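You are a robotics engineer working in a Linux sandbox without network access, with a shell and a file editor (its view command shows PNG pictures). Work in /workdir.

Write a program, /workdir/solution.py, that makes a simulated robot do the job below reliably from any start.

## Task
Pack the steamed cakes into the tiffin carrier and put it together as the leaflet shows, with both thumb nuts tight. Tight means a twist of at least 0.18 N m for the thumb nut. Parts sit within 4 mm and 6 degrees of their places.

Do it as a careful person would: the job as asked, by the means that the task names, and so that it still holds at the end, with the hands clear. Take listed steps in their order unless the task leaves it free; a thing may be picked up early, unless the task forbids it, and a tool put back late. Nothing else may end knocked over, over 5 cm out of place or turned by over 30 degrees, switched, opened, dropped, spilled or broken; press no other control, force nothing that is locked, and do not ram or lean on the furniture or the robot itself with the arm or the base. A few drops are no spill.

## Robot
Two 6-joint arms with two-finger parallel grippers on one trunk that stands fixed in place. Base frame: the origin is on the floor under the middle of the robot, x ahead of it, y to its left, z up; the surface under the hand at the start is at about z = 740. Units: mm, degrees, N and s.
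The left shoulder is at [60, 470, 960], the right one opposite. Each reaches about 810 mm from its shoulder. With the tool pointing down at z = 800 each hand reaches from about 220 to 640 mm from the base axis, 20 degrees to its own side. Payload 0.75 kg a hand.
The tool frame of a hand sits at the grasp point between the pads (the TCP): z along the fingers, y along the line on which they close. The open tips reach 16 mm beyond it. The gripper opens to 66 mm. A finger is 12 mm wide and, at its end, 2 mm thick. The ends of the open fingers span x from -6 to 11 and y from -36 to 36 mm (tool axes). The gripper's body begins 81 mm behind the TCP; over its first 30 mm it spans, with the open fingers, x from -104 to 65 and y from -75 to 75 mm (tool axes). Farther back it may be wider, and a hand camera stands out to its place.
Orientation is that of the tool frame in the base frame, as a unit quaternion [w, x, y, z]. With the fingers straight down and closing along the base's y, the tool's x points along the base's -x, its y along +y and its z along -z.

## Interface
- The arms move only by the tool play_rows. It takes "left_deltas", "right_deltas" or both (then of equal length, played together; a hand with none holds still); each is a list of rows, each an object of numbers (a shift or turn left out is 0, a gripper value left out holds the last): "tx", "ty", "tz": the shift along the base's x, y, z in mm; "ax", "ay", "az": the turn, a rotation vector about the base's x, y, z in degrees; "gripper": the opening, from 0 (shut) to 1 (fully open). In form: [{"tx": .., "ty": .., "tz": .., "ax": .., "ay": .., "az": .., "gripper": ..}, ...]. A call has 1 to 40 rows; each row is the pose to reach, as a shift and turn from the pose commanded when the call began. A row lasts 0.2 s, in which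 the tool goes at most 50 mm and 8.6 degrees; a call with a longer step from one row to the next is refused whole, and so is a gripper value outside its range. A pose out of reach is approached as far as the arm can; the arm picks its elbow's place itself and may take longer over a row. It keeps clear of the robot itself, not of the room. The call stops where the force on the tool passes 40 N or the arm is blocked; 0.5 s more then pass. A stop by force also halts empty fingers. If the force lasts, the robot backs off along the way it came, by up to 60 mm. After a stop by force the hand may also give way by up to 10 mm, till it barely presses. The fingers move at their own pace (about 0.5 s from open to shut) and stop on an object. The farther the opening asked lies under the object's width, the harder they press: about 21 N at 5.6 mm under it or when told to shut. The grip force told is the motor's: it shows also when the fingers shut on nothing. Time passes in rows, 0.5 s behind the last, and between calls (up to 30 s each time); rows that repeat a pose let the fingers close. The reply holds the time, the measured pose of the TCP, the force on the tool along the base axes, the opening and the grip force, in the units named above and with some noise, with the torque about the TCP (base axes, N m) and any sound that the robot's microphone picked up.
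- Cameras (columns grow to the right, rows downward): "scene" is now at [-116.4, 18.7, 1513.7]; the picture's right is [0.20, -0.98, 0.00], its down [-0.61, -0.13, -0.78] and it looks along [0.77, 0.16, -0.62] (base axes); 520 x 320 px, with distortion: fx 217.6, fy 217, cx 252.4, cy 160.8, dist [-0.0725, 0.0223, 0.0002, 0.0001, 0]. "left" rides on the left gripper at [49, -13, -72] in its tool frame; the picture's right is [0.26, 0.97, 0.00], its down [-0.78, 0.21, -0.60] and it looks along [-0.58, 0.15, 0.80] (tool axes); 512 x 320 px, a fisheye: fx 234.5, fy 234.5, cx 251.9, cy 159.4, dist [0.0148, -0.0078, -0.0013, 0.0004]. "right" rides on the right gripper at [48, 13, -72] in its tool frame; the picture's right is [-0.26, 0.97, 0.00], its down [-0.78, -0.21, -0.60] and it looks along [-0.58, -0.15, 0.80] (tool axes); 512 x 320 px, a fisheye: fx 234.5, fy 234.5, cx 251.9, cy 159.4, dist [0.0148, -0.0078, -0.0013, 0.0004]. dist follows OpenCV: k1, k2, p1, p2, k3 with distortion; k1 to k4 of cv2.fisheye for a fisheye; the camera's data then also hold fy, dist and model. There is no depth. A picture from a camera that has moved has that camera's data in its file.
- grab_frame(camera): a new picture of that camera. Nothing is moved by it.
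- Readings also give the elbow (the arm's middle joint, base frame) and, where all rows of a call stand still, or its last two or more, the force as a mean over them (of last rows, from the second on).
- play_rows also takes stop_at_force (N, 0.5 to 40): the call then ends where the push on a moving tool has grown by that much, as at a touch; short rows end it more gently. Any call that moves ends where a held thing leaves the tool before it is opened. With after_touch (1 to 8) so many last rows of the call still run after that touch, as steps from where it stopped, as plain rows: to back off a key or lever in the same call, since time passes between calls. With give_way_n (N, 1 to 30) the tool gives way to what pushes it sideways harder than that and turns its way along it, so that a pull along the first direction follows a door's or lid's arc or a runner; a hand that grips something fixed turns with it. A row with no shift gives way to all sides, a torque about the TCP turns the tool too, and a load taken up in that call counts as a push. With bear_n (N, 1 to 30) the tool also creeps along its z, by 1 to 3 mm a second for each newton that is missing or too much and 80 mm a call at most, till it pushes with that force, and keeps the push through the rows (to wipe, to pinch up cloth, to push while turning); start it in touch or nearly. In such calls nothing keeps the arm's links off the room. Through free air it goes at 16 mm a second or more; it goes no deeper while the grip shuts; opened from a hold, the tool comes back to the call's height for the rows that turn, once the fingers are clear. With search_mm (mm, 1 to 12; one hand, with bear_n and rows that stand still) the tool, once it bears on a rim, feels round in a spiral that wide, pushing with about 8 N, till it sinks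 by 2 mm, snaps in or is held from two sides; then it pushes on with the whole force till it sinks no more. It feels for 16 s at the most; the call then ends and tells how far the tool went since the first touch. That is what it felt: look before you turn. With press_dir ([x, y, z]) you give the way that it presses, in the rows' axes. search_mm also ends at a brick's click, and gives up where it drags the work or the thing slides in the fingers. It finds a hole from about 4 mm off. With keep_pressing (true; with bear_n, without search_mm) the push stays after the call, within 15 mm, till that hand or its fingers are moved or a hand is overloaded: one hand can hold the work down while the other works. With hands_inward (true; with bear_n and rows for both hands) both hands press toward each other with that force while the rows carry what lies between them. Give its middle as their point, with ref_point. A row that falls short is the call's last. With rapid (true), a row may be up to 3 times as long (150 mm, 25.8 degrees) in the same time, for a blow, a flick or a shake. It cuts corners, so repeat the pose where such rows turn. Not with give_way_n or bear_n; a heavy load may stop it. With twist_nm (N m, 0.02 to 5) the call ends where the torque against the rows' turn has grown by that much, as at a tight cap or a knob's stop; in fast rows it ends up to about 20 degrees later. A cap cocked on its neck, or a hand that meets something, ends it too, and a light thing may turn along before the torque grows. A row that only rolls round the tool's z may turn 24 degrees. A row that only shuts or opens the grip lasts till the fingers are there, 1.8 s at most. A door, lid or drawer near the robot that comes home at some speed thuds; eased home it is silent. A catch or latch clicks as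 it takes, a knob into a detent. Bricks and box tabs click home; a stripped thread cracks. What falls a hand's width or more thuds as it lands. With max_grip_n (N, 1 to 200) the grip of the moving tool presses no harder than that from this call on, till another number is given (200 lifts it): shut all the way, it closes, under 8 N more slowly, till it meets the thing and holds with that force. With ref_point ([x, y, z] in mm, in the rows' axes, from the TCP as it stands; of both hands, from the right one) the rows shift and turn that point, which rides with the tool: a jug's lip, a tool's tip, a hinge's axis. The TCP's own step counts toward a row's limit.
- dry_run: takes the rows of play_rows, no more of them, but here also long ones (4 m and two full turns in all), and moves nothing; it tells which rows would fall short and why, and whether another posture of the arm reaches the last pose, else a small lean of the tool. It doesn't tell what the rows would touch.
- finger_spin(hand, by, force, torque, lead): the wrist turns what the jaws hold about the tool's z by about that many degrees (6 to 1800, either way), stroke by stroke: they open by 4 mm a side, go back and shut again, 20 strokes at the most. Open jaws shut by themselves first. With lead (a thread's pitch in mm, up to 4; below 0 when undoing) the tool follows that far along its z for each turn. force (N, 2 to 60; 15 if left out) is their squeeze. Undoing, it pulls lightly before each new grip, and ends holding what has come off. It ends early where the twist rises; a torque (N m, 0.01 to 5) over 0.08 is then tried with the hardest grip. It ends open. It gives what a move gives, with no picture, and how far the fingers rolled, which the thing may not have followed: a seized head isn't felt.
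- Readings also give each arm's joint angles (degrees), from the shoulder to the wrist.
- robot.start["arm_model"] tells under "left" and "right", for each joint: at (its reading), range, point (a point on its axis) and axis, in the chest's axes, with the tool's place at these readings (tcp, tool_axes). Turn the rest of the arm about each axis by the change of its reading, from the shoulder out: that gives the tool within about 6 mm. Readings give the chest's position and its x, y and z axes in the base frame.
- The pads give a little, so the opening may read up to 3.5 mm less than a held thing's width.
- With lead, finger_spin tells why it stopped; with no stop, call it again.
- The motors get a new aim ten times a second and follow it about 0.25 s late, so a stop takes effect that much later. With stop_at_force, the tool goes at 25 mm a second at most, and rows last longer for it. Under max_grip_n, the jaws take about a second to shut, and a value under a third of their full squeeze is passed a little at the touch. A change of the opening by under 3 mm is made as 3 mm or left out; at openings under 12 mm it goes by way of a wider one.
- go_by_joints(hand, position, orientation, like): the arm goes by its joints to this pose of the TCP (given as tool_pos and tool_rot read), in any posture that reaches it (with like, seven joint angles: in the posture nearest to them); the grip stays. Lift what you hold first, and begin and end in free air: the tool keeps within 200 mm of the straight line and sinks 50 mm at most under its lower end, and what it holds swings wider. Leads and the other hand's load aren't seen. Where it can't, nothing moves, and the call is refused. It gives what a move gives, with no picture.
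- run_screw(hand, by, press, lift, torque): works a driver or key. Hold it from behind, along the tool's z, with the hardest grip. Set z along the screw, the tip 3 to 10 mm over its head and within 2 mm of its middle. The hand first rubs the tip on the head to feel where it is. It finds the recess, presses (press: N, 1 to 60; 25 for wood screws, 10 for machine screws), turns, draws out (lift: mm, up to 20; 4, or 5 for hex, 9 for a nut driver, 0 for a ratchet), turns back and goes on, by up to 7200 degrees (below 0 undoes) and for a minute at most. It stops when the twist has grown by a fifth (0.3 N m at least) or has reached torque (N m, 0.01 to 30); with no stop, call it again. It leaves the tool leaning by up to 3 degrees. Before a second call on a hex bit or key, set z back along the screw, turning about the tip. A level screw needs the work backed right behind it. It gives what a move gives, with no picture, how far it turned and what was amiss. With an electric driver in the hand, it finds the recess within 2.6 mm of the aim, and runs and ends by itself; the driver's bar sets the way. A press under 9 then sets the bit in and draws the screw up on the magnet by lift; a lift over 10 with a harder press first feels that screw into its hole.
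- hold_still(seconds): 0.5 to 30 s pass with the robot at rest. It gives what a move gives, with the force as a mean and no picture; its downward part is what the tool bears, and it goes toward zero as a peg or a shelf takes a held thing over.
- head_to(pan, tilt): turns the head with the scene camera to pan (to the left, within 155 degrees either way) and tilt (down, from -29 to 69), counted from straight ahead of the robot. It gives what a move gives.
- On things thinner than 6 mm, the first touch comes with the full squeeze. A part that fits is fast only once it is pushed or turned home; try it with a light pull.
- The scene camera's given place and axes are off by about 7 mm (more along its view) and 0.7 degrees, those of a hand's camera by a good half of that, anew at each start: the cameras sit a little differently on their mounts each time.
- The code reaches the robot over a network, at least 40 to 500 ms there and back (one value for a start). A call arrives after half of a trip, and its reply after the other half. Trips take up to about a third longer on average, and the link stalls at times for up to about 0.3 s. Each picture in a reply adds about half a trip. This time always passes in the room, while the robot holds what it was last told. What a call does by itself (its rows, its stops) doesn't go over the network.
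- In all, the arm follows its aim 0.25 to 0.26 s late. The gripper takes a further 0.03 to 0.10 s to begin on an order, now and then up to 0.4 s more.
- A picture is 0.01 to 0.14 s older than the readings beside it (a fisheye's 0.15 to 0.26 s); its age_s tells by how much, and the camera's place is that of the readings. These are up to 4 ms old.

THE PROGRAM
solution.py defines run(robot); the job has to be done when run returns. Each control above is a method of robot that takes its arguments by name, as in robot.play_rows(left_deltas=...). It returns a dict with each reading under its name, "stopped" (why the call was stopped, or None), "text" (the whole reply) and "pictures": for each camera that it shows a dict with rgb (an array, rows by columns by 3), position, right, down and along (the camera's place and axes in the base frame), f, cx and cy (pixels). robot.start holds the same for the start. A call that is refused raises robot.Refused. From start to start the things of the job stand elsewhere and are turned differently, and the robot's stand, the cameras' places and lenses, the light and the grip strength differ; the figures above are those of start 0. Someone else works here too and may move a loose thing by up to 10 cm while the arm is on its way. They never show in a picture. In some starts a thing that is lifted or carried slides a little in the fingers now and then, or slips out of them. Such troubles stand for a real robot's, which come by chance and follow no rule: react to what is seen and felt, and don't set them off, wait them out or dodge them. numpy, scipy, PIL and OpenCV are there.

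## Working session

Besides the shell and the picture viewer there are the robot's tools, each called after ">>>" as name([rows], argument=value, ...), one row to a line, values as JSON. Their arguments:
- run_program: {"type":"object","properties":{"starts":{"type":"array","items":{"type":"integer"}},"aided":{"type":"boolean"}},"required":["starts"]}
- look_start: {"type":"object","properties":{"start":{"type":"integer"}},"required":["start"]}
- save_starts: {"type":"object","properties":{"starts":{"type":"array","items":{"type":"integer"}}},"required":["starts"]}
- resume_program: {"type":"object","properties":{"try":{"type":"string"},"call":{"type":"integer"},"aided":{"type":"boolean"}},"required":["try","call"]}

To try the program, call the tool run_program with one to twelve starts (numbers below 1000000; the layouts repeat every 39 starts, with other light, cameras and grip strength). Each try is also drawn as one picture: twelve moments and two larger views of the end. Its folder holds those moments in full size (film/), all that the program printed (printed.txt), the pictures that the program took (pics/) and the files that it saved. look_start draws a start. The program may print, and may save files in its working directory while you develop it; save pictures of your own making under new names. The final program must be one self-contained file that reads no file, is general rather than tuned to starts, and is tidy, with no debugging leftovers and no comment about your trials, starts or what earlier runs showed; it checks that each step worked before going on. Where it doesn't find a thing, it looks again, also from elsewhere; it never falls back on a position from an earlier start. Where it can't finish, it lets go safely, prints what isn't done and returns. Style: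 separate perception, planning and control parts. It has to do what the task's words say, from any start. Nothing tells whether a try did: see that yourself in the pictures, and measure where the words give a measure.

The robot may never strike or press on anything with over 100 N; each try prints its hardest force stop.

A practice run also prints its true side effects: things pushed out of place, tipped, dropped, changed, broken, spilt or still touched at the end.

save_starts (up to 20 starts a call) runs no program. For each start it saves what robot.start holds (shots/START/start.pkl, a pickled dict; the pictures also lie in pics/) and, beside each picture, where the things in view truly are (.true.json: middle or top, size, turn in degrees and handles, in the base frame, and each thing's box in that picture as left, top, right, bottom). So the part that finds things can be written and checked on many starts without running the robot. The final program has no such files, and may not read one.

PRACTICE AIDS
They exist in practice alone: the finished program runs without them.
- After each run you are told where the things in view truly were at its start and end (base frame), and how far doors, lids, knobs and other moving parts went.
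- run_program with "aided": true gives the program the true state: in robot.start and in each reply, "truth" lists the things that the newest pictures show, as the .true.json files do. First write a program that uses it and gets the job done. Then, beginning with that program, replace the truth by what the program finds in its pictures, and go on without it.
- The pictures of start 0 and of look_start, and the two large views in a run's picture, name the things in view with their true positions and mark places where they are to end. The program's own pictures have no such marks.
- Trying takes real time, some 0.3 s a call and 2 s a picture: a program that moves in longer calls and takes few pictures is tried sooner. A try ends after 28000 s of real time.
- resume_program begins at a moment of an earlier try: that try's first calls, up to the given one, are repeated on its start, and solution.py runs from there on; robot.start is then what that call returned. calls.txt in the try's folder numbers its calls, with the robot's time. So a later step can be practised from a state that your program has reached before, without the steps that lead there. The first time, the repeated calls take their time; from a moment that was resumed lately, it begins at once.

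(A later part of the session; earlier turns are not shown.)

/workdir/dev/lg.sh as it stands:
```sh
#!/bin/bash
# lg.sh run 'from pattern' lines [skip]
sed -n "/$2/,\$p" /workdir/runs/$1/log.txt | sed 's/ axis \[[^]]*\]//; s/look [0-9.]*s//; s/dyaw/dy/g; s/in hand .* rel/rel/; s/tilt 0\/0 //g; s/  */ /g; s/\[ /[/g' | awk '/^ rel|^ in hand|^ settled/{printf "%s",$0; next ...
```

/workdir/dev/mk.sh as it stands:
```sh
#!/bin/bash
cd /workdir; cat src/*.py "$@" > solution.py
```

```bash
cd /workdir; dev/lg.sh 024_start19 'experiment\|PLAN' 40; echo; dev/lg.sh 021_start19 '-- fit .39' 30
```

```text
 PLAN green pan [588.3 558.6 775.2] yaw -16.0 tilt 0.7 left held -> seat [541.6 203.8 765. ] yaw 76.4 tilt 0.0 cost 1.5 lean 29>30 (0.0s)
 -- fit [39]
 [42] t=102 frame 105 0.78 true[-2 0 0] dy 0; green pan 587 0.88 true[-2 -1 1] tilt 4/4 dy 0; BAD [('pink cake', 18, 0.33)] rel [-0.9 1.9 200.2] yaw -179.1 tilt 4.2 F [-2.8, 2.7, -4.0]
 [44] t=106 frame 123 0.92 true[-2 0 0] dy 0; green pan 589 0.87 true[-2 0 1] dy -0; BAD [('handle', 18, 0.0)] rel [-0.5 0.9 147.1] yaw -179.5 tilt 0.1 F [0.2, -0.5, -1.8] settled [0.1 -0.6 -1.2 -0. 0.1 0. ]
 [48] t=110 frame 135 0.90 true[-2 -1 0] dy 0; green pan 603 0.88 true[-3 0 1] tilt 3/3 dy -0; BAD [('handle', 28, 0.0)] rel [2.6 4.6 142.1] yaw -179.7 tilt 3.2 F [-0.9, 1.1, 3.5]
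 [50] t=116 frame 131 0.90 true[-2 0 0] dy 0; green pan 631 0.89 true[-2 0 1] tilt 3/3 dy -0; BAD [('handle', 20, 0.0)] rel [2.8 6.3 142.1] yaw -178.4 tilt 2.7 F [-3.2, 3.1, 2.0]
 [52] t=118 frame 130 0.85 true[-2 0 0] dy 0; green pan 606 0.86 true[-2 -1 2] tilt 3/3 dy -0; BAD [('handle', 17, 0.0)] rel [3.3 3.2 146.7] yaw -179.5 tilt 2.8 F [1.1, -0.5, -1.4] settled [-0.3 -0. -0. -0.1 0.2 0.2]
 [56] t=124 frame 143 0.86 true[-2 0 0] dy 0; green pan 612 0.87 true[-1 -1 2] tilt 3/1 dy 1; BAD [('handle', 29, 0.1)] rel [2.9 3.4 138.1] yaw -179.6 tilt 2.6 F [1.0, -0.4, -0.8]
 [58] t=130 frame 119 0.83 true[-2 0 0] dy 0; green pan 600 0.85 true[-1 0 2] tilt 2/2 dy 0; BAD [('handle', 13, 0.0)] rel [-0.2 -1.7 130.8] yaw -180.0 tilt 2.1 F [-5.0, 4.3, -2.4]
 [60] t=132 frame 140 0.82 true[-2 0 0] dy 0; green pan 603 0.87 true[-2 -1 2] tilt 4/4 dy 0; BAD [('handle', 35, 0.14)] rel [-2. 0.8 115.1] yaw -179.7 tilt 3.7 F [-0.1, 1.3, -3.7]
 [62] t=137 frame 111 0.80 true[-2 0 0] dy 0; green pan 643 0.78 true[-1 0 1] tilt 3/3 dy 1;  rel [0.1 3.3 19.9] yaw 179.4 tilt 3.4 F [0.1, -1.5, -1.0]
 [64] t=143 frame 106 0.78 true[-2 0 0] dy 0; green pan 636 0.81 true[-1 -1 1] dy -0;  rel [0.1 -0.2 17.8] yaw 179.5 tilt 0.2 F [-2.0, 1.8, -1.7]
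 THREADED settled [0.4 1.4 0.4 0.1 0. 0.1]
 [67] t=146 frame 131 0.73 true[-2 0 0] dy 0; green pan 663 0.83 true[-1 0 1] dy 0; 
 SITS green pan off [0.1 -0.1 0.9] tilt 0.3 true[-1 0 1] dy 0
PRINT The carrier is packed and put together, and both thumb nuts are tight.
PRINT robot 156s real 120s cpu 7s calls 69

 -- fit [39]
 [42] t=103 frame 107 0.84 true[-2 0 0] dy 0; green pan 582 0.88 true[-1 -2 1] tilt 4/4 dy -0; BAD [('pink cake', 15, 0.33)] rel [0.7 1.7 199.7] yaw -179.6 tilt 4.0 F [-2.6, 3.1, -3.5]
 [44] t=107 frame 125 0.86 true[-2 0 0] dy 0; green pan 587 0.88 true[-1 -1 1] dy -0; BAD [('handle', 17, 0.0)] rel [-1.1 1.7 147.9] yaw -179.6 tilt 0.1 F [-1.9, 0.9, -0.8] settled [-0.7 0.2 -1.5 0.3 0.1 -0.1]
 [48] t=112 frame 133 0.92 true[-2 0 0] dy 0; green pan 580 0.87 true[-1 -1 1] dy -0; BAD [('handle', 21, 0.0)] rel [1. 0.6 133. ] yaw -179.6 tilt 0.1 F [-2.9, 3.5, -2.0]
 [50] t=114 frame 137 0.87 true[-2 0 0] dy 0; green pan 582 0.52 true[-2 0 0] tilt 1/3 dy -1; BAD [('handle', 34, 0.18)] rel [1.6 2.4 124.7] yaw -180.0 tilt 1.1 F [-0.2, -0.7, 3.0]
 [52] t=116 frame 131 0.89 true[-2 0 0] dy 0; green pan 588 0.85 true[-2 0 1] tilt 1/1 dy -0; BAD [('handle', 26, 0.0)] rel [0.8 1.2 132.2] yaw -179.2 tilt 0.9 F [-1.0, 2.5, -4.0] settled [0.7 0.2 -0.1 -0.1 -0.3 0. ]
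 [56] t=120 frame 133 0.86 true[-2 0 0] dy 0; green pan 595 0.86 true[-1 -1 1] tilt 0/1 dy -0; BAD [('handle', 23, 0.0)] rel [0.8 1.4 134.4] yaw -179.6 tilt 0.3 F [1.3, -0.9, -1.0]
 [58] t=123 frame 139 0.92 true[-3 0 0] dy 0; green pan 603 0.88 true[-1 0 1] tilt 4/3 dy 0; BAD [('handle', 33, 0.18)] rel [1.1 5.1 126.1] yaw -179.8 tilt 3.6 F [-2.1, 0.5, 3.4]
 [60] t=125 frame 131 0.88 true[-3 0 0] dy 0; green pan 597 0.87 true[-2 -1 1] tilt 1/1 dy 0; BAD [('handle', 27, 0.0)] rel [0.3 3.1 130.4] yaw -179.7 tilt 1.4 F [-1.1, 2.4, -3.2] settled [0.6 -0.4 -0.8 0.1 -0.2 0.2]
 [63] t=128 frame 134 0.90 true[-3 0 0] dy 0; green pan 601 0.87 true[-2 -1 2] dy -1; BAD [('handle', 27, 0.0)] rel [1. 1. 132.] yaw -179.7 tilt 0.1 F [4.5, -1.0, -2.5]
 [65] t=130 frame 136 0.90 true[-3 -1 0] dy 0; green pan 604 0.86 true[-2 0 1] tilt 2/2 dy -0; BAD [('handle', 33, 0.18)] rel [1.3 2.6 125.9] yaw -179.6 tilt 1.6 F [2.7, 0.9, 1.3]
 [67] t=132 frame 139 0.87 true[-3 -1 0] dy 0; green pan 600 0.85 true[-1 0 2] tilt 1/1 dy 0; BAD [('handle', 31, 0.1)] rel [0.9 2.3 135. ] yaw -179.1 tilt 1.3 F [3.9, -1.6, -1.2] settled [0.9 1. 0.9 -0.1 -0.2 0.2]
 [71] t=136 frame 133 0.82 true[-3 0 0] dy 0; green pan 602 0.86 true[-1 -1 2] dy -0; BAD [('handle', 25, 0.0)] rel [1.1 0.9 133.6] yaw -179.5 tilt 0.3 F [0.4, 2.9, -1.3]
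 [73] t=139 frame 138 0.91 true[-3 -1 0] dy 0; green pan 634 0.86 true[-1 -1 2] tilt 4/4 dy -0; BAD [('handle', 35, 0.23)] rel [1.3 5.8 126.6] yaw -179.6 tilt 4.4 F [-4.1, 4.3, 2.2]
 [75] t=141 frame 134 0.86 true[-3 0 -1] dy 0; green pan 615 0.86 true[-1 0 1] tilt 2/2 dy 1; BAD [('handle', 31, 0.16)] rel [0.9 3.2 130.3] yaw -179.5 tilt 1.5 F [5.3, -2.3, -2.5] settled [0.7 0.7 -0.4 0.1 -0.2 0.3]
 [79] t=146 frame 132 0.91 true[-3 0 0] dy 0; green pan 614 0.86 true[-2 0 2] tilt 0/1 dy 0; BAD [('handle', 25, 0.0)] rel [0.9 0.7 132.7] yaw 180.0 tilt 0.2 F [-1.1, 2.3, -3.6]
 [81] t=148 frame 139 0.92 true[-3 0 0] dy 0; green pan 615 0.86 true[-1 0 1] tilt 1/1 dy 0; BAD [('handle', 32, 0.16)] rel [1.2 2.4 126. ] yaw 179.9 tilt 1.1 F [-4.1, 5.3, -0.1]
 [83] t=150 frame 144 0.82 true[-2 0 0] dy 0; green pan 613 0.86 true[-1 -1 2] tilt 1/1 dy 0; BAD [('handle', 31, 0.13)] rel [1.3 2.9 136.5] yaw -179.8 tilt 0.8 F [3.5, 1.7, -3.0] settled [0.1 0.4 0.6 -0.1 0. 0.1]
 [86] t=154 frame 129 0.91 true[-3 0 0] dy 0; green pan 616 0.88 true[-2 0 2] dy 0; BAD [('handle', 25, 0.0)] rel [1.2 -0.9 132.9] yaw -179.8 tilt 0.0 F [-1.3, 3.5, -2.8]
 [88] t=157 frame 141 0.92 true[-3 0 0] dy 0; green pan 614 0.55 true[-1 0 0] tilt 1/3 dy 0; BAD [('handle', 34, 0.26)] rel [1.3 4. 125.2] yaw -179.9 tilt 0.9 F [-1.8, 3.7, 2.0]
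 [90] t=158 frame 140 0.86 true[-2 0 0] dy 0; green pan 617 0.85 true[-2 0 2] tilt 1/1 dy 0; BAD [('handle', 33, 0.18)] rel [0.6 2.8 131.7] yaw -179.7 tilt 0.6 F [0.3, 2.5, -2.7] settled [1.4 0.4 -0.2 -0.2 -0.1 0.1]
 [94] t=162 frame 137 0.88 true[-2 0 0] dy 0; green pan 619 0.87 true[-2 0 1] tilt 0/1 dy 0; BAD [('handle', 29, 0.17)] rel [0.9 1.1 132.3] yaw -179.7 tilt 0.2 F [4.2, 0.3, -2.7]
 [96] t=165 frame 144 0.88 true[-2 0 0] dy 0; green pan 623 0.51 true[-2 0 0] tilt 1/3 dy 0; BAD [('handle', 34, 0.35)] rel [1.3 2. 124.8] yaw 179.9 tilt 1.4 F [1.6, 1.6, 2.6]
 [98] t=167 frame 149 0.81 true[-2 0 -1] dy 0; green pan 619 0.86 true[-2 0 2] tilt 2/2 dy -1; BAD [('handle', 35, 0.34)] rel [1.4 2.6 136.4] yaw -179.6 tilt 1.8 F [4.0, 0.2, -3.2] settled [0.6 -1. 2.5 -0.3 -0.5 -0.2]
 [102] t=171 frame 131 0.92 true[-2 0 0] dy 0; green pan 614 0.87 true[-2 0 2] tilt 0/1 dy 0; BAD [('handle', 30, 0.13)] rel [0.8 -0.2 132. ] yaw 179.9 tilt 0.2 F [-0.2, 3.5, -1.9]
 [104] t=174 frame 137 0.91 true[-2 0 0] dy 0; green pan 639 0.84 true[-2 0 1] tilt 4/4 dy 0; BAD [('handle', 36, 0.42)] rel [1.2 3.6 126.4] yaw 180.0 tilt 4.3 F [-2.2, 3.4, 1.7]
 [106] t=175 frame 138 0.85 true[-2 0 0] dy 0; green pan 621 0.87 true[-2 0 2] tilt 2/2 dy 0; BAD [('handle', 34, 0.29)] rel [0.1 3.1 132. ] yaw -179.8 tilt 2.0 F [0.9, 1.4, -2.8] settled [-0.1 0.3 0.7 -0.2 0. 0.1]
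 [109] t=178 frame 113 0.84 true[-2 -1 0] dy 0; green pan 611 0.88 true[-2 0 2] tilt 0/1 dy 0; BAD [('handle', 34, 0.44)] rel [1.2 1.4 133.7] yaw 179.9 tilt 0.3 F [0.4, 2.6, -1.6]
 [111] t=181 frame 122 0.92 true[-2 0 0] dy 0; green pan 640 0.85 true[-2 0 1] tilt 4/4 dy 0;  rel [1.3 4.1 126.3] yaw -179.8 tilt 4.2 F [2.0, 2.1, 2.8]
PRINT Trying again: the green pan does not go down the rods.
```

```bash
cd /workdir; cp -r src old/src_v8; dev/mk.sh dev/debug.py dev/full.py; python3 -c "import ast;ast.parse(open('solution.py').read())"
```

```text
(no output)
```

>>> run_program(starts=[151,136,133,118,142,139,154,125,147,122,135,150], aided=true)

```text
start 151: the program ran to its end; ended at 591 s after 253 calls; force stops 0; side effects: none; picture: runs/025_start151/film.png
truly, at the start (base frame, mm): tiffin frame middle [600.0, 185.0, 842.0], turned -90.0 degrees; green tiffin pan middle [625.0, 403.0, 774.0], turned -90.0 degrees; green steamed cake middle [503.0, 579.0, 768.0], turned -26.0 degrees; green steamed cake middle [549.0, -223.0, 768.0], turned 14.0 degrees; yellow tiffin pan middle [658.0, -25.0, 774.0], turned 88.0 degrees; brown steamed cake middle [663.0, 539.0, 768.0], turned -70.0 degrees; brown steamed cake middle [644.0, -223.0, 768.0], turned -33.0 degrees; pink tiffin pan middle [467.0, 403.0, 774.0], turned -90.0 degrees; pink steamed cake middle [634.0, 624.0, 763.0], turned 8.0 degrees; pink steamed cake middle [484.0, -187.0, 768.0], turned -81.0 degrees; tiffin cover middle [467.0, -33.0, 760.0], turned -90.0 degrees; carrying handle middle [487.0, 185.0, 778.0], turned -90.0 degrees; thumb nut middle [391.0, 99.0, 756.0], turned 26.0 degrees; thumb nut middle [430.0, 147.0, 756.0], turned -90.0 degrees; black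 work board middle [545.0, 185.0, 744.0], turned -90.0 degrees
truly, at the end (base frame, mm): tiffin frame middle [347.0, -10.0, 836.0], turned -54.0 degrees; green tiffin pan middle [355.0, -10.0, 785.0], turned -54.0 degrees; green steamed cake middle [327.0, -32.0, 778.0], turned -93.0 degrees; green steamed cake middle [370.0, -31.0, 786.0], turned -3.0 degrees; yellow tiffin pan middle [533.0, 185.0, 774.0], turned -15.0 degrees; brown steamed cake middle [663.0, 539.0, 768.0], turned -70.0 degrees; brown steamed cake middle [644.0, -223.0, 768.0], turned -33.0 degrees; pink tiffin pan middle [467.0, 403.0, 774.0], turned -90.0 degrees; pink steamed cake middle [634.0, 624.0, 763.0], turned 9.0 degrees; pink steamed cake middle [509.0, -224.0, 768.0], turned -99.0 degrees; tiffin cover middle [474.0, -150.0, 760.0], turned -17.0 degrees; carrying handle middle [595.0, 431.0, 778.0], turned -75.0 degrees; thumb nut middle [373.0, -135.0, 752.0], turned 180.0 degrees; thumb nut middle [556.0, 335.0, 756.0], turned -30.0 degrees; prayer mat middle [570.0, -395.0, 742.0], its own corners [[392.0, -277.0, 741.0], [392.0, -516.0, 741.0], [749.0, -518.0, 741.0], [749.0, -271.0, 741.0]], 100% lying open
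Trying again: the frame is not where it was.
Stopped: a frame is nowhere to be seen. Not done: put the yellow pan on the frame; put a brown cake in the yellow pan; put a brown cake in the yellow pan; put the pink pan on the frame; put a pink cake in the pink pan; put a pink cake in the pink pan; put the cover on; put the handle on; screw a thumb nut on; screw a thumb nut on; tighten the thumb nuts.
robot 590s real 1178s cpu 78s calls 253 han/l:6 nut/l:8 haul(-120,15,-15) reach538 gc/r:14 yp/r:55 yp/l:20 yp/l:7

start 136: the program ran to its end; ended at 1261 s after 694 calls; force stops 0; side effects: none; picture: runs/025_start136/film.png
truly, at the start (base frame, mm): tiffin frame middle [543.0, 204.0, 842.0], turned -104.0 degrees; green tiffin pan middle [591.0, 557.0, 774.0], turned -16.0 degrees; green steamed cake middle [326.0, 541.0, 768.0], turned 58.0 degrees; green steamed cake middle [432.0, -176.0, 768.0], turned 37.0 degrees; yellow tiffin pan middle [525.0, -33.0, 774.0], turned -90.0 degrees; brown steamed cake middle [445.0, 550.0, 768.0], turned -90.0 degrees; brown steamed cake middle [503.0, -219.0, 768.0], turned -172.0 degrees; pink tiffin pan middle [367.0, 403.0, 774.0], turned -90.0 degrees; pink steamed cake middle [382.0, 623.0, 763.0], turned 30.0 degrees; pink steamed cake middle [309.0, -190.0, 768.0], turned -174.0 degrees; tiffin cover middle [358.0, 2.0, 760.0], turned -4.0 degrees; carrying handle middle [387.0, 185.0, 778.0], turned -90.0 degrees; thumb nut middle [593.0, 392.0, 756.0], turned 179.0 degrees; thumb nut middle [295.0, 111.0, 756.0], turned -116.0 degrees; black work board middle [445.0, 185.0, 744.0], turned -90.0 degrees; prayer mat middle [470.0, -395.0, 742.0], its own corners [[292.0, -277.0, 741.0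], [292.0, -516.0, 741.0], [649.0, -518.0, 741.0], [649.0, -271.0, 741.0]], 100% lying open
truly, at the end (base frame, mm): tiffin frame middle [501.0, 250.0, 842.0], turned -98.0 degrees; green tiffin pan middle [501.0, 251.0, 790.0], turned 82.0 degrees; yellow tiffin pan middle [502.0, 249.0, 840.0], turned -98.0 degrees; pink tiffin pan middle [501.0, 250.0, 890.0], turned 82.0 degrees; tiffin cover middle [502.0, 250.0, 926.0], turned 82.0 degrees; carrying handle middle [502.0, 249.0, 948.0], turned -99.0 degrees; thumb nut middle [490.0, 175.0, 930.0], turned 10.0 degrees; thumb nut middle [513.0, 325.0, 930.0], turned 46.0 degrees; prayer mat middle [470.0, -395.0, 742.0], its own corners [[292.0, -277.0, 741.0], [292.0, -516.0, 741.0], [649.0, -518.0, 741.0], [649.0, -271.0, 741.0]], 100% lying open; black work board middle [445.0, 185.0, 744.0], turned -90.0 degrees
The carrier is packed and put together, and both thumb nuts are tight.
robot 1261s real 3041s cpu 115s calls 694 haul(-30,45,0) reach528 gc/r:9 yp/r:10 bc/r:8 bc:9 pc/r:7 nut/l:14

start 133: the program ran to its end; ended at 1615 s after 798 calls; force stops 0; side effects: none; picture: runs/025_start133/film.png
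truly, at the start (base frame, mm): tiffin frame middle [600.0, 133.0, 842.0], turned -93.0 degrees; green tiffin pan middle [637.0, 350.0, 774.0], turned -93.0 degrees; green steamed cake middle [437.0, 533.0, 768.0], turned -169.0 degrees; green steamed cake middle [543.0, -268.0, 768.0], turned -32.0 degrees; yellow tiffin pan middle [612.0, -86.0, 774.0], turned -93.0 degrees; brown steamed cake middle [553.0, 515.0, 768.0], turned -109.0 degrees; brown steamed cake middle [629.0, -258.0, 768.0], turned 153.0 degrees; pink tiffin pan middle [496.0, 369.0, 774.0], turned -92.0 degrees; pink steamed cake middle [651.0, 541.0, 768.0], turned -179.0 degrees; pink steamed cake middle [474.0, -215.0, 768.0], turned 127.0 degrees; tiffin cover middle [455.0, -77.0, 760.0], turned -93.0 degrees; carrying handle middle [487.0, 140.0, 778.0], turned -93.0 degrees; thumb nut middle [371.0, 53.0, 751.0], turned 98.0 degrees; thumb nut middle [428.0, 105.0, 756.0], turned -93.0 degrees; black work board middle [545.0, 136.0, 744.0], turned -93.0 degrees; prayer mat middle [570.0, -445.0, 742.0], its own corners [[392.0, -327.0, 741.0], [392.0, -566.0, 741.0], [749.0, -568.0, 741.0], [749.0, -321.0, 741.0]], 100% lying open
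truly, at the end (base frame, mm): tiffin frame middle [507.0, 244.0, 842.0], turned -96.0 degrees; green tiffin pan middle [506.0, 244.0, 790.0], turned -96.0 degrees; yellow tiffin pan middle [506.0, 244.0, 840.0], turned -96.0 degrees; pink tiffin pan middle [506.0, 243.0, 890.0], turned 83.0 degrees; tiffin cover middle [506.0, 243.0, 926.0], turned -96.0 degrees; carrying handle middle [506.0, 243.0, 948.0], turned 84.0 degrees; thumb nut middle [499.0, 168.0, 930.0], turned -16.0 degrees; thumb nut middle [515.0, 319.0, 930.0], turned -120.0 degrees; prayer mat middle [570.0, -445.0, 742.0], its own corners [[392.0, -327.0, 741.0], [392.0, -566.0, 741.0], [749.0, -568.0, 741.0], [749.0, -321.0, 741.0]], 100% lying open
Trying again: the pink cake is not where it was.
Trying again: the fingers missed the nut.
Trying again: the nut is not where it was.
The carrier is packed and put together, and both thumb nuts are tight.
robot 1615s real 3486s cpu 136s calls 798 pp/l:7 han/l:8 haul(-90,120,-0) reach532 gc/r:11 yp/r:33 yp/r:36 yp/r:12 bc/r:9 pc/r:9 nut/l:8

start 118: the program ran to its end; ended at 1588 s after 731 calls; force stops 0; side effects: none; picture: runs/025_start118/film.png
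truly, at the start (base frame, mm): tiffin frame middle [600.0, 185.0, 842.0], turned -90.0 degrees; green tiffin pan middle [625.0, 403.0, 774.0], turned -90.0 degrees; green steamed cake middle [650.0, 639.0, 760.0], turned -37.0 degrees; green steamed cake middle [523.0, -221.0, 768.0], turned -63.0 degrees; yellow tiffin pan middle [625.0, -33.0, 774.0], turned -90.0 degrees; brown steamed cake middle [525.0, 621.0, 764.0], turned -17.0 degrees; brown steamed cake middle [644.0, -213.0, 768.0], turned -127.0 degrees; pink tiffin pan middle [442.0, 408.0, 774.0], turned 28.0 degrees; pink steamed cake middle [599.0, 542.0, 768.0], turned 167.0 degrees; pink steamed cake middle [428.0, -178.0, 768.0], turned 23.0 degrees; tiffin cover middle [467.0, -33.0, 760.0], turned -90.0 degrees; carrying handle middle [487.0, 185.0, 778.0], turned -90.0 degrees; thumb nut middle [376.0, 110.0, 749.0], turned 114.0 degrees; thumb nut middle [430.0, 147.0, 756.0], turned -90.0 degrees; black work board middle [545.0, 185.0, 744.0], turned -90.0 degrees; prayer mat middle [570.0, -395.0, 742.0], its own corners [[392.0, -277.0, 741.0], [392.0, -516.0, 741.0], [749.0, -519.0, 741.0], [749.0, -271.0, 741.0]], 100% lying open
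truly, at the end (base frame, mm): tiffin frame middle [489.0, 239.0, 842.0], turned -91.0 degrees; green tiffin pan middle [489.0, 240.0, 790.0], turned -91.0 degrees; yellow tiffin pan middle [488.0, 238.0, 840.0], turned -91.0 degrees; pink tiffin pan middle [490.0, 238.0, 891.0], turned -91.0 degrees; tiffin cover middle [489.0, 240.0, 927.0], turned -91.0 degrees; carrying handle middle [491.0, 239.0, 949.0], turned 89.0 degrees; thumb nut middle [491.0, 315.0, 930.0], turned -101.0 degrees; prayer mat middle [570.0, -395.0, 742.0], its own corners [[392.0, -277.0, 741.0], [392.0, -516.0, 741.0], [749.0, -519.0, 741.0], [749.0, -271.0, 741.0]], 100% lying open
Trying again: the yellow pan does not go down the rods.
Trying again: the pink pan does not go down the rods.
Trying again: the left arm was stopped: stopped in row 6 (left hand): the held thing left the tool; the commanded pose is now the measured one.
Stopped: a nut is nowhere to be seen. Not done: screw a thumb nut on; tighten the thumb nuts.
robot 1588s real 3328s cpu 174s calls 731 han/l:7 nut/l:8 haul(-120,45,-0) reach528 gc/l:13 gc/r:16 yp/r:37 yp/l:8 bc/r:14 pp/l:7 pc/r:14 nut/l:8

start 142: the program ran to its end; ended at 217 s after 109 calls; force stops 0; side effects: none; picture: runs/025_start142/film.png
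truly, at the start (base frame, mm): tiffin frame middle [600.0, 187.0, 842.0], turned -89.0 degrees; green tiffin pan middle [655.0, 426.0, 774.0], turned -94.0 degrees; green steamed cake middle [432.0, 623.0, 763.0], turned -90.0 degrees; green steamed cake middle [554.0, -163.0, 768.0], turned -131.0 degrees; yellow tiffin pan middle [627.0, -31.0, 774.0], turned -89.0 degrees; brown steamed cake middle [426.0, 551.0, 768.0], turned -167.0 degrees; brown steamed cake middle [634.0, -178.0, 768.0], turned -89.0 degrees; pink tiffin pan middle [466.0, 391.0, 774.0], turned 27.0 degrees; pink steamed cake middle [589.0, 579.0, 768.0], turned 151.0 degrees; pink steamed cake middle [464.0, -180.0, 768.0], turned -89.0 degrees; tiffin cover middle [469.0, -33.0, 760.0], turned -89.0 degrees; carrying handle middle [487.0, 185.0, 778.0], turned -89.0 degrees; thumb nut middle [419.0, 207.0, 756.0], turned 68.0 degrees; thumb nut middle [436.0, 122.0, 756.0], turned -57.0 degrees; black work board middle [545.0, 186.0, 744.0], turned -89.0 degrees
truly, at the end (base frame, mm): tiffin frame middle [600.0, 187.0, 842.0], turned -89.0 degrees; green tiffin pan middle [601.0, 187.0, 790.0], turned -89.0 degrees; green steamed cake middle [432.0, 623.0, 763.0], turned -90.0 degrees; green steamed cake middle [554.0, -163.0, 768.0], turned -131.0 degrees; yellow tiffin pan middle [627.0, -31.0, 774.0], turned -89.0 degrees; brown steamed cake middle [426.0, 551.0, 768.0], turned -167.0 degrees; brown steamed cake middle [634.0, -178.0, 768.0], turned -89.0 degrees; pink tiffin pan middle [466.0, 391.0, 774.0], turned 27.0 degrees; pink steamed cake middle [589.0, 579.0, 768.0], turned 151.0 degrees; pink steamed cake middle [464.0, -180.0, 768.0], turned -89.0 degrees; tiffin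 cover middle [469.0, -33.0, 760.0], turned -89.0 degrees; carrying handle middle [460.0, 182.0, 766.0], turned -90.0 degrees; thumb nut middle [418.0, 207.0, 756.0], turned 68.0 degrees; thumb nut middle [436.0, 122.0, 756.0], turned -57.0 degrees; prayer mat middle [570.0, -395.0, 742.0], its own corners [[392.0, -277.0, 741.0], [392.0, -516.0, 741.0], [749.0, -518.0, 741.0], [749.0, -271.0, 741.0]], 100% lying open
Trying again: the left arm was stopped: stopped in row 5 (left hand): the held thing left the tool; the commanded pose is now the measured one.
Stopped: a handle is nowhere to be seen. Not done: bring the frame within reach; put a green cake in the green pan; put a green cake in the green pan; put the yellow pan on the frame; put a brown cake in the yellow pan; put a brown cake in the yellow pan; put the pink pan on the frame; put a pink cake in the pink pan; put a pink cake in the pink pan; put the cover on; put the handle on; screw a thumb nut on; screw a thumb nut on; tighten the thumb nuts.
robot 217s real 412s cpu 32s calls 109 han/l:7

start 139: the program ran to its end; ended at 1399 s after 736 calls; force stops 0; side effects: none; picture: runs/025_start139/film.png
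truly, at the start (base frame, mm): tiffin frame middle [601.0, 163.0, 842.0], turned -88.0 degrees; green tiffin pan middle [619.0, 382.0, 774.0], turned -88.0 degrees; green steamed cake middle [468.0, 559.0, 768.0], turned -117.0 degrees; green steamed cake middle [537.0, -215.0, 768.0], turned 21.0 degrees; yellow tiffin pan middle [632.0, -54.0, 774.0], turned -88.0 degrees; brown steamed cake middle [544.0, 553.0, 768.0], turned -45.0 degrees; brown steamed cake middle [641.0, -201.0, 768.0], turned -88.0 degrees; pink tiffin pan middle [432.0, 367.0, 774.0], turned 154.0 degrees; pink steamed cake middle [615.0, 561.0, 768.0], turned 23.0 degrees; pink steamed cake middle [421.0, -202.0, 768.0], turned -170.0 degrees; tiffin cover middle [472.0, -69.0, 760.0], turned -86.0 degrees; carrying handle middle [488.0, 160.0, 778.0], turned -88.0 degrees; thumb nut middle [415.0, 180.0, 756.0], turned -123.0 degrees; thumb nut middle [406.0, 87.0, 756.0], turned -39.0 degrees; black work board middle [546.0, 162.0, 744.0], turned -88.0 degrees
truly, at the end (base frame, mm): tiffin frame middle [452.0, 196.0, 842.0], turned -87.0 degrees; green tiffin pan middle [452.0, 196.0, 790.0], turned -88.0 degrees; yellow tiffin pan middle [451.0, 196.0, 840.0], turned -87.0 degrees; pink tiffin pan middle [451.0, 196.0, 890.0], turned -87.0 degrees; tiffin cover middle [451.0, 196.0, 926.0], turned 93.0 degrees; carrying handle middle [453.0, 195.0, 948.0], turned -88.0 degrees; thumb nut middle [449.0, 272.0, 930.0], turned -84.0 degrees; thumb nut middle [456.0, 120.0, 930.0], turned -90.0 degrees; prayer mat middle [570.0, -445.0, 742.0], its own corners [[392.0, -327.0, 741.0], [392.0, -566.0, 741.0], [749.0, -569.0, 741.0], [749.0, -321.0, 741.0]], 100% lying open
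The carrier is packed and put together, and both thumb nuts are tight.
robot 1398s real 3318s cpu 126s calls 736 han/l:6 nut/l:9 nut/l:10 haul(-150,30,-0) reach532 gc/r:11 yp/r:32 yp/l:8 bc/r:10 pc/r:9 cov/l:8

start 154: the program ran to its end; ended at 1952 s after 1173 calls; force stops 0; side effects: none; picture: runs/025_start154/film.png
truly, at the start (base frame, mm): tiffin frame middle [600.0, 185.0, 842.0], turned -90.0 degrees; green tiffin pan middle [625.0, 403.0, 774.0], turned -90.0 degrees; green steamed cake middle [471.0, 514.0, 768.0], turned -14.0 degrees; green steamed cake middle [543.0, -228.0, 768.0], turned 62.0 degrees; yellow tiffin pan middle [625.0, -33.0, 774.0], turned -90.0 degrees; brown steamed cake middle [417.0, 619.0, 764.0], turned -144.0 degrees; brown steamed cake middle [646.0, -204.0, 768.0], turned 110.0 degrees; pink tiffin pan middle [471.0, 386.0, 774.0], turned -91.0 degrees; pink steamed cake middle [617.0, 620.0, 764.0], turned 42.0 degrees; pink steamed cake middle [356.0, -181.0, 760.0], turned -83.0 degrees; tiffin cover middle [451.0, -26.0, 760.0], turned -11.0 degrees; carrying handle middle [487.0, 185.0, 778.0], turned -90.0 degrees; thumb nut middle [392.0, 91.0, 756.0], turned -29.0 degrees; thumb nut middle [438.0, 117.0, 756.0], turned 4.0 degrees; black work board middle [545.0, 185.0, 744.0], turned -90.0 degrees; prayer mat middle [570.0, -395.0, 742.0], its own corners [[392.0, -277.0, 741.0], [392.0, -516.0, 741.0], [749.0, -519.0, 741.0], [749.0, -271.0, 741.0]], 100% lying open
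truly, at the end (base frame, mm): tiffin frame middle [454.0, 189.0, 842.0], turned -90.0 degrees; green tiffin pan middle [454.0, 188.0, 790.0], turned -90.0 degrees; yellow tiffin pan middle [455.0, 189.0, 840.0], turned -90.0 degrees; pink tiffin pan middle [454.0, 190.0, 890.0], turned 90.0 degrees; tiffin cover middle [455.0, 189.0, 926.0], turned 90.0 degrees; carrying handle middle [455.0, 188.0, 948.0], turned -90.0 degrees; thumb nut middle [454.0, 113.0, 930.0], turned 73.0 degrees; thumb nut middle [454.0, 265.0, 930.0], turned 41.0 degrees; prayer mat middle [570.0, -395.0, 742.0], its own corners [[392.0, -277.0, 741.0], [392.0, -516.0, 741.0], [749.0, -519.0, 741.0], [749.0, -271.0, 741.0]], 100% lying open
Trying again: the green pan does not go down the rods.
Trying again: the yellow pan does not go down the rods.
Trying again: the handle does not sit right.
Trying again: the nut does not go down the rods.
The carrier is packed and put together, and both thumb nuts are tight.
robot 1952s real 4677s cpu 231s calls 1173 gp/l:7 gp/l:7 gp/l:7 gp/l:8 han/l:6 nut/l:9 nut/l:9 haul(-150,0,0) haul(-15,0,-0) reach540 gc/r:20 yp/r:47 yp/l:8 bc/r:19 pc/r:55 pc/l:8 nut/l:16 nut/l:6

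start 125: the program ran to its end; ended at 1223 s after 695 calls; force stops 0; side effects: none; picture: runs/025_start125/film.png
truly, at the start (base frame, mm): tiffin frame middle [600.0, 85.0, 842.0], turned -90.0 degrees; green tiffin pan middle [612.0, 279.0, 774.0], turned 90.0 degrees; green steamed cake middle [424.0, 436.0, 768.0], turned 3.0 degrees; green steamed cake middle [541.0, -333.0, 768.0], turned -105.0 degrees; yellow tiffin pan middle [625.0, -133.0, 774.0], turned -90.0 degrees; brown steamed cake middle [416.0, 524.0, 763.0], turned 177.0 degrees; brown steamed cake middle [645.0, -265.0, 768.0], turned -34.0 degrees; pink tiffin pan middle [467.0, 303.0, 774.0], turned -90.0 degrees; pink steamed cake middle [609.0, 480.0, 768.0], turned 38.0 degrees; pink steamed cake middle [395.0, -287.0, 768.0], turned -14.0 degrees; tiffin cover middle [411.0, -125.0, 760.0], turned 62.0 degrees; carrying handle middle [487.0, 85.0, 778.0], turned -90.0 degrees; thumb nut middle [435.0, 95.0, 756.0], turned 166.0 degrees; thumb nut middle [405.0, 50.0, 756.0], turned 92.0 degrees; black work board middle [545.0, 85.0, 744.0], turned -90.0 degrees
truly, at the end (base frame, mm): tiffin frame middle [566.0, 402.0, 842.0], turned -93.0 degrees; green tiffin pan middle [566.0, 402.0, 790.0], turned 86.0 degrees; yellow tiffin pan middle [567.0, 402.0, 840.0], turned -93.0 degrees; pink tiffin pan middle [566.0, 403.0, 890.0], turned 87.0 degrees; tiffin cover middle [566.0, 403.0, 926.0], turned 86.0 degrees; carrying handle middle [565.0, 401.0, 948.0], turned -94.0 degrees; thumb nut middle [571.0, 478.0, 930.0], turned 39.0 degrees; thumb nut middle [562.0, 326.0, 931.0], turned 0.0 degrees; prayer mat middle [570.0, -495.0, 742.0], its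 own corners [[392.0, -377.0, 741.0], [392.0, -616.0, 741.0], [749.0, -619.0, 741.0], [749.0, -371.0, 741.0]], 100% lying open
The carrier is packed and put together, and both thumb nuts are tight.
robot 1223s real 2794s cpu 107s calls 695 pc/l:6 haul(30,330,-0) pp/l:7 pc/l:5 haul(-60,0,-0) reach527 gc/r:9 yp/r:15 yp/r:15 bc/r:8 pc/r:9

start 147: the program ran to its end; ended at 1220 s after 546 calls; force stops 0; side effects: none; picture: runs/025_start147/film.png
truly, at the start (base frame, mm): tiffin frame middle [500.0, 185.0, 842.0], turned -90.0 degrees; green tiffin pan middle [563.0, 392.0, 774.0], turned 93.0 degrees; green steamed cake middle [471.0, 639.0, 760.0], turned 178.0 degrees; green steamed cake middle [441.0, -223.0, 768.0], turned -58.0 degrees; yellow tiffin pan middle [525.0, -33.0, 774.0], turned -90.0 degrees; brown steamed cake middle [549.0, 584.0, 768.0], turned -34.0 degrees; brown steamed cake middle [544.0, -195.0, 768.0], turned -56.0 degrees; pink tiffin pan middle [367.0, 403.0, 774.0], turned -90.0 degrees; pink steamed cake middle [362.0, 543.0, 768.0], turned 85.0 degrees; pink steamed cake middle [371.0, -163.0, 768.0], turned -154.0 degrees; tiffin cover middle [367.0, -33.0, 760.0], turned -90.0 degrees; carrying handle middle [387.0, 185.0, 778.0], turned -90.0 degrees; thumb nut middle [270.0, 172.0, 752.0], turned -92.0 degrees; thumb nut middle [300.0, 102.0, 756.0], turned 94.0 degrees; black work board middle [445.0, 185.0, 744.0], turned -90.0 degrees; prayer mat middle [470.0, -395.0, 742.0], its own corners [[292.0, -277.0, 741.0], [292.0, -516.0, 741.0], [649.0, -519.0, 741.0], [649.0, -271.0, 741.0]], 100% lying open
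truly, at the end (base frame, mm): tiffin frame middle [503.0, 251.0, 842.0], turned -90.0 degrees; green tiffin pan middle [503.0, 253.0, 790.0], turned 90.0 degrees; yellow tiffin pan middle [503.0, 251.0, 840.0], turned -90.0 degrees; pink tiffin pan middle [504.0, 252.0, 890.0], turned -90.0 degrees; tiffin cover middle [504.0, 250.0, 926.0], turned -90.0 degrees; carrying handle middle [504.0, 252.0, 948.0], turned 90.0 degrees; thumb nut middle [270.0, 172.0, 752.0], turned -92.0 degrees; thumb nut middle [300.0, 102.0, 756.0], turned 94.0 degrees; prayer mat middle [470.0, -395.0, 742.0], its own corners [[292.0, -277.0, 741.0], [292.0, -516.0, 741.0], [649.0, -519.0, 741.0], [649.0, -271.0, 741.0]], 100% lying open; black work board middle [445.0, 185.0, 744.0], turned -90.0 degrees
Trying again: the yellow pan does not go down the rods.
Trying again: the handle does not sit right.
Trying again: the handle does not go down the rods.
Trying again: the nut is not where it was.
Trying again: the fingers missed the nut.
Trying again: row 3 steps farther than a row can; nothing moved.
Trying again: the nut is not where it was.
Trying again: the fingers missed the nut.
Stopped: the fingers missed the nut. Not done: screw a thumb nut on; screw a thumb nut on; tighten the thumb nuts.
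robot 1220s real 2600s cpu 361s calls 526 haul(0,75,-0) reach528 gc/l:8 gc/r:11 yp/r:9 yp/l:8 bc/r:8 pc/r:9 han/l:6

start 122: the program ran to its end; ended at 802 s after 396 calls; force stops 0; side effects: none; picture: runs/025_start122/film.png
truly, at the start (base frame, mm): tiffin frame middle [584.0, 175.0, 842.0], turned -88.0 degrees; green tiffin pan middle [575.0, 403.0, 774.0], turned -90.0 degrees; green steamed cake middle [394.0, 593.0, 768.0], turned -35.0 degrees; green steamed cake middle [476.0, -180.0, 768.0], turned -3.0 degrees; yellow tiffin pan middle [575.0, -33.0, 774.0], turned -90.0 degrees; brown steamed cake middle [595.0, 570.0, 768.0], turned -176.0 degrees; brown steamed cake middle [597.0, -228.0, 768.0], turned -145.0 degrees; pink tiffin pan middle [376.0, 393.0, 774.0], turned 20.0 degrees; pink steamed cake middle [486.0, 620.0, 764.0], turned -59.0 degrees; pink steamed cake middle [410.0, -180.0, 768.0], turned -90.0 degrees; tiffin cover middle [399.0, -51.0, 760.0], turned 167.0 degrees; carrying handle middle [437.0, 185.0, 778.0], turned -90.0 degrees; thumb nut middle [326.0, 209.0, 751.0], turned -136.0 degrees; thumb nut middle [380.0, 147.0, 756.0], turned -90.0 degrees; prayer mat middle [520.0, -395.0, 742.0], its own corners [[342.0, -277.0, 741.0], [342.0, -516.0, 741.0], [699.0, -519.0, 741.0], [699.0, -271.0, 741.0]], 100% lying open; black work board middle [495.0, 185.0, 744.0], turned -90.0 degrees
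truly, at the end (base frame, mm): tiffin frame middle [552.0, 357.0, 842.0], turned -89.0 degrees; green tiffin pan middle [551.0, 357.0, 790.0], turned -89.0 degrees; yellow tiffin pan middle [550.0, 356.0, 840.0], turned -89.0 degrees; pink tiffin pan middle [552.0, 356.0, 890.0], turned -89.0 degrees; tiffin cover middle [551.0, 358.0, 926.0], turned -88.0 degrees; carrying handle middle [552.0, 356.0, 948.0], turned -89.0 degrees; thumb nut middle [326.0, 209.0, 751.0], turned -139.0 degrees; thumb nut middle [380.0, 147.0, 756.0], turned -90.0 degrees; black work board middle [495.0, 185.0, 744.0], turned -90.0 degrees; prayer mat middle [520.0, -395.0, 742.0], its own corners [[342.0, -277.0, 741.0], [342.0, -516.0, 741.0], [699.0, -519.0, 741.0], [699.0, -271.0, 741.0]], 100% lying open
Trying again: the fingers missed the nut.
Trying again: the nut is not where it was.
Trying again: row 1 steps farther than a row can; nothing moved.
Stopped: row 1 steps farther than a row can; nothing moved. Not done: screw a thumb nut on; screw a thumb nut on; tighten the thumb nuts.
robot 796s real 1609s cpu 101s calls 372 haul(-30,195,-0) reach529 gc/r:8 yp/r:10 bc/r:7 pc/r:7

start 135: the program ran to its end; ended at 1435 s after 750 calls; force stops 0; side effects: none; picture: runs/025_start135/film.png
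truly, at the start (base frame, mm): tiffin frame middle [550.0, 85.0, 842.0], turned -90.0 degrees; green tiffin pan middle [575.0, 303.0, 774.0], turned -90.0 degrees; green steamed cake middle [370.0, 450.0, 768.0], turned 4.0 degrees; green steamed cake middle [472.0, -296.0, 768.0], turned 82.0 degrees; yellow tiffin pan middle [575.0, -133.0, 774.0], turned -90.0 degrees; brown steamed cake middle [486.0, 539.0, 760.0], turned -14.0 degrees; brown steamed cake middle [600.0, -280.0, 768.0], turned 41.0 degrees; pink tiffin pan middle [383.0, 307.0, 774.0], turned 92.0 degrees; pink steamed cake middle [591.0, 480.0, 768.0], turned 21.0 degrees; pink steamed cake middle [317.0, -271.0, 763.0], turned -10.0 degrees; tiffin cover middle [396.0, -109.0, 760.0], turned 16.0 degrees; carrying handle middle [437.0, 85.0, 778.0], turned -90.0 degrees; thumb nut middle [326.0, 135.0, 751.0], turned 63.0 degrees; thumb nut middle [347.0, 51.0, 756.0], turned -115.0 degrees; prayer mat middle [520.0, -495.0, 742.0], its own corners [[342.0, -377.0, 741.0], [342.0, -616.0, 741.0], [699.0, -619.0, 741.0], [699.0, -371.0, 741.0]], 100% lying open
truly, at the end (base frame, mm): tiffin frame middle [525.0, 330.0, 842.0], turned -90.0 degrees; green tiffin pan middle [524.0, 330.0, 790.0], turned -90.0 degrees; yellow tiffin pan middle [527.0, 330.0, 840.0], turned -90.0 degrees; pink tiffin pan middle [525.0, 330.0, 890.0], turned 90.0 degrees; tiffin cover middle [533.0, 329.0, 926.0], turned 53.0 degrees; carrying handle middle [538.0, 332.0, 948.0], turned -81.0 degrees; thumb nut middle [526.0, 406.0, 930.0], turned -159.0 degrees; thumb nut middle [372.0, 163.0, 756.0], turned 35.0 degrees; prayer mat middle [520.0, -495.0, 742.0], its own corners [[342.0, -377.0, 741.0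], [342.0, -616.0, 741.0], [699.0, -619.0, 741.0], [699.0, -371.0, 741.0]], 100% lying open
Trying again: the fingers missed the nut.
Trying again: the nut is not on its rod.
Trying again: the fingers missed the nut.
Trying again: the nut is not where it was.
Trying again: the nut is not on its rod.
Trying again: the fingers missed the nut.
Stopped: the fingers missed the nut. Not done: screw a thumb nut on; tighten the thumb nuts.
robot 1435s real 2881s cpu 190s calls 750 gp/l:8 gp/l:8 haul(-15,255,0) reach527 gc/r:9 yp/r:10 bc/l:7 bc/r:8 pc/r:8 nut/l:7 nut/l:40

start 150: the program ran to its end; ended at 1286 s after 688 calls; force stops 0; side effects: none; picture: runs/025_start150/film.png
truly, at the start (base frame, mm): tiffin frame middle [625.0, 241.0, 842.0], turned 116.0 degrees; green tiffin pan middle [631.0, 459.0, 774.0], turned -90.0 degrees; green steamed cake middle [466.0, 605.0, 768.0], turned -90.0 degrees; green steamed cake middle [533.0, -175.0, 768.0], turned 48.0 degrees; yellow tiffin pan middle [633.0, 23.0, 774.0], turned -90.0 degrees; brown steamed cake middle [574.0, 603.0, 768.0], turned -6.0 degrees; brown steamed cake middle [625.0, -166.0, 768.0], turned 9.0 degrees; pink tiffin pan middle [473.0, 458.0, 774.0], turned -90.0 degrees; pink steamed cake middle [664.0, 635.0, 768.0], turned 140.0 degrees; pink steamed cake middle [448.0, -137.0, 768.0], turned 36.0 degrees; tiffin cover middle [439.0, 8.0, 760.0], turned -168.0 degrees; carrying handle middle [494.0, 241.0, 778.0], turned -90.0 degrees; thumb nut middle [418.0, 337.0, 756.0], turned 126.0 degrees; thumb nut middle [473.0, 122.0, 756.0], turned 147.0 degrees; black work board middle [552.0, 241.0, 744.0], turned -90.0 degrees
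truly, at the end (base frame, mm): tiffin frame middle [494.0, 255.0, 842.0], turned 100.0 degrees; green tiffin pan middle [493.0, 256.0, 790.0], turned -80.0 degrees; yellow tiffin pan middle [495.0, 254.0, 840.0], turned -80.0 degrees; pink tiffin pan middle [493.0, 255.0, 890.0], turned 100.0 degrees; tiffin cover middle [495.0, 255.0, 926.0], turned 99.0 degrees; carrying handle middle [495.0, 255.0, 948.0], turned 99.0 degrees; thumb nut middle [482.0, 330.0, 930.0], turned 23.0 degrees; thumb nut middle [507.0, 180.0, 930.0], turned -7.0 degrees; prayer mat middle [570.0, -345.0, 742.0], its own corners [[392.0, -227.0, 741.0], [392.0, -466.0, 741.0], [749.0, -469.0, 741.0], [749.0, -221.0, 741.0]], 100% lying open; black work board middle [552.0, 241.0, 744.0], turned -90.0 degrees
The carrier is packed and put together, and both thumb nuts are tight.
robot 1286s real 3165s cpu 116s calls 688 han/l:6 nut/l:8 haul(-135,15,-15) reach536 gc/r:15 yp/l:11 bc/r:16 pc/r:11
```

```bash
cd /workdir; W=260 dev/lg.sh 025_start151 'put the yellow pan' 70
```

```text
== put the yellow pan on the frame [141] t=320
 PLAN yellow pan [659.6 -31.4 749. ] yaw -92.4 tilt 0.0 right pick -> park [604.9 -8.5 749. ] yaw 75.0 tilt 0.0 cost 70.3 lean 43>43 (0.5s)
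 [144] t=332 yellow pan 681 0.98 true[-1 -4 0] dy 0;  settled [-0.6 0.8 -0.8 -0.1 -0. 0.3]
 TAKE yellow pan True gap 7.0
 [148] t=338 yellow pan 844 0.87 true[-2 -5 1] tilt 7/7 dy -1;  in hand [-29.6 57.8 31. ] gap 7.0
 PLAN yellow pan [653.4 -42. 783.9] yaw -101.9 tilt 6.7 right held -> park [604.2 -9.3 749. ] yaw -105.0 tilt 0.0 cost 55.4 lean 42>40 (0.2s)
 [150] t=341 yellow pan 849 0.88 true[-1 -5 0] dy -1;  in hand [-29.6 57.7 31.1] gap 6.7 settled [2.2 1.2 1.4 0.5 -0.8 -0.1]
 [155] t=349 yellow pan 546 0.81 true[-1 -5 0] dy -0; 
 PLAN yellow pan [607.3 -8.9 749. ] yaw -105.1 tilt 0.0 left pick -> park [645.2 130.4 749. ] yaw -150.0 tilt 0.0 cost 36.9 lean 43>43 (0.7s)
 [159] t=366 yellow pan 615 0.91 true[-1 -6 0] dy -0;  settled [0.1 -0.5 0.9 0.1 0.4 0.2]
 TAKE yellow pan True gap 4.5
 [163] t=372 yellow pan 465 0.82 true[-1 -6 0] tilt 9/9 dy -0;  in hand [-28.3 -58.8 32.8] gap 4.5
 PLAN yellow pan [604.6 -1.2 780.3] yaw -98.4 tilt 9.2 left held -> park [645.2 130.3 749. ] yaw -150.0 tilt 0.0 cost 20.3 lean 43>41 (0.5s)
 [167] t=391 yellow pan 609 0.87 true[0 -6 1] tilt 17/17 dy -0; BAD [('board', 39, 0.15), ('frame', 137, 0.04), ('cover', 115, 0.01), ('green pan', 278, 0.14), ('green cake', 17, 0.0)] in hand [-18.1 -57.5 47.4] gap 3.6 settled [-0.6 0.3 -0. -0. 0.2 -0. ]
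 [172] t=400 yellow pan 591 0.86 true[0 -5 0] dy -0; BAD [('board', 43, 0.33), ('frame', 229, 0.06), ('cover', 105, 0.01), ('green pan', 174, 0.01), ('nut', 39, 0.15)]
 PLAN yellow pan [643.8 129.6 749. ] yaw -150.2 tilt 0.0 left pick -> seat [490.5 194.9 815. ] yaw 75.7 tilt 0.0 cost 4.9 lean 30>30 (0.1s)
 [175] t=414 yellow pan 660 0.87 true[1 -5 0] dy -1; BAD [('frame', 67, 0.01), ('green pan', 274, 0.0), ('green cake', 21, 0.0)] settled [0.2 0.2 0.9 -0. -0.1 0.1]
 TAKE yellow pan True gap 4.8
 [179] t=421 yellow pan 547 0.82 true[0 -5 0] tilt 0/1 dy -0; BAD [('frame', 19, 0.11)] in hand [-18.8 60.1 39.4] gap 4.8
 PLAN yellow pan [648.6 130.8 774.2] yaw -146.5 tilt 0.5 left held -> seat [490.5 194.9 815. ] yaw -104.3 tilt 0.0 cost 1.1 lean 30>30 (0.0s)
 -- fit [179]
 [181] t=426 frame 49 0.00 true[145 205 6] tilt 0/11 dy -50; yellow pan 550 0.85 true[1 -4 0] tilt 0/1 dy -0;  rel [0.1 1.1 199.6] yaw 0.9 tilt 0.5 F [0.9, -0.5, -1.8]
 [183] t=430 frame 43 0.26 true[145 205 6] tilt 0/11 dy -50; yellow pan 547 0.86 true[1 -3 1] dy -1;  rel [-2.4 2. 149.6] yaw 0.5 tilt 0.4 F [0.5, 1.3, -2.3] settled [-0.5 -0.1 0.2 -0.1 0. 0. ]
 [187] t=436 frame 75 0.07 true[145 205 6] tilt 0/11 dy -50; yellow pan 547 0.86 true[1 -3 0] dy -0;  rel [0.5 1.7 133.1] yaw -0.1 tilt 0.3 F [2.5, -2.3, -0.7]
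 [189] t=439 frame 94 0.14 true[145 205 6] tilt 0/11 dy -50; yellow pan 549 0.85 true[1 -4 0] tilt 0/1 dy -0; 
PRINT Trying again: the frame is not where it was.
 [194] t=455 BAD [('cover', 106, 0.0), ('nut', 38, 0.03)]
 [196] t=458 BAD [('cover', 111, 0.0), ('nut', 40, 0.1)]
 [198] t=462 BAD [('cover', 95, 0.0), ('nut', 36, 0.06)]
 [200] t=466 BAD [('nut', 32, 0.12)]
 FOUND cover [471.4 -154.2 749. ] yaw -17.9 tilt 0.0 true[-3 -4 0] dy -1
 FOUND pink cake [496.5 -215. 758.3] yaw -59.6 tilt 21.7 true[-9 3 8] tilt 22/0
 [202] t=471 
 [204] t=474 BAD [('pink pan', 16, 0.0), ('nut', 29, 0.1)]
 [206] t=478 
 [208] t=482 BAD [('pink cake', 73, 0.4), ('nut', 27, 0.0)]
 [210] t=486 
 [212] t=490 
 [214] t=495 
 [216] t=499 
 [218] t=504 BAD [('yellow pan', 547, 0.43)]
 [220] t=509 BAD [('yellow pan', 547, 0.35), ('pink cake', 18, 0.39)]
 [222] t=512 BAD [('board', 123, 0.36), ('yellow pan', 548, 0.32)]
 [224] t=518 BAD [('yellow pan', 548, 0.38)]
 [226] t=522 
 [228] t=527 BAD [('yellow pan', 551, 0.31)]
 [230] t=530 BAD [('brown cake', 17, 0.18), ('nut', 31, 0.19)]
 [232] t=535 BAD [('yellow pan', 550, 0.37)]
 [234] t=542 BAD [('pink cake', 22, 0.36)]
 [236] t=547 BAD [('yellow pan', 551, 0.4)]
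 [238] t=551 BAD [('yellow pan', 548, 0.4)]
 [240] t=556 
 [242] t=560 
PRINT Stopped: a frame is nowhere to be seen. Not done: put the yellow pan on the frame; put a brown cake in the yellow pan; put a brown cake in the yellow pan; put the pink pan on the frame; put a pink cake in the pink pan; put a pink cake in the pink pan; pu
 PLAN yellow pan [559.7 618.5 953.2] yaw 111.4 tilt 48.4 left held -> park [535.3 180.7 749. ] yaw 165.0 tilt 0.0 cost 7.1 lean 19>29 (0.1s)
 [245] t=568 yellow pan 581 0.83 true[1 -6 1] tilt 2/2 dy -1; BAD [('handle', 20, 0.0)] in hand [-15.3 60.2 42. ] gap 4.5 settled [0.3 -0.2 0.3 -0.1 0. -0.1]
 [250] t=575 yellow pan 578 0.82 true[2 -5 0] dy -0; BAD [('nut', 27, 0.07)]
PRINT robot 590s real 1178s cpu 78s calls 253 han/l:6 nut/l:8 haul(-120,15,-15) reach538 gc/r:14 yp/r:55 yp/l:20 yp/l:7
```

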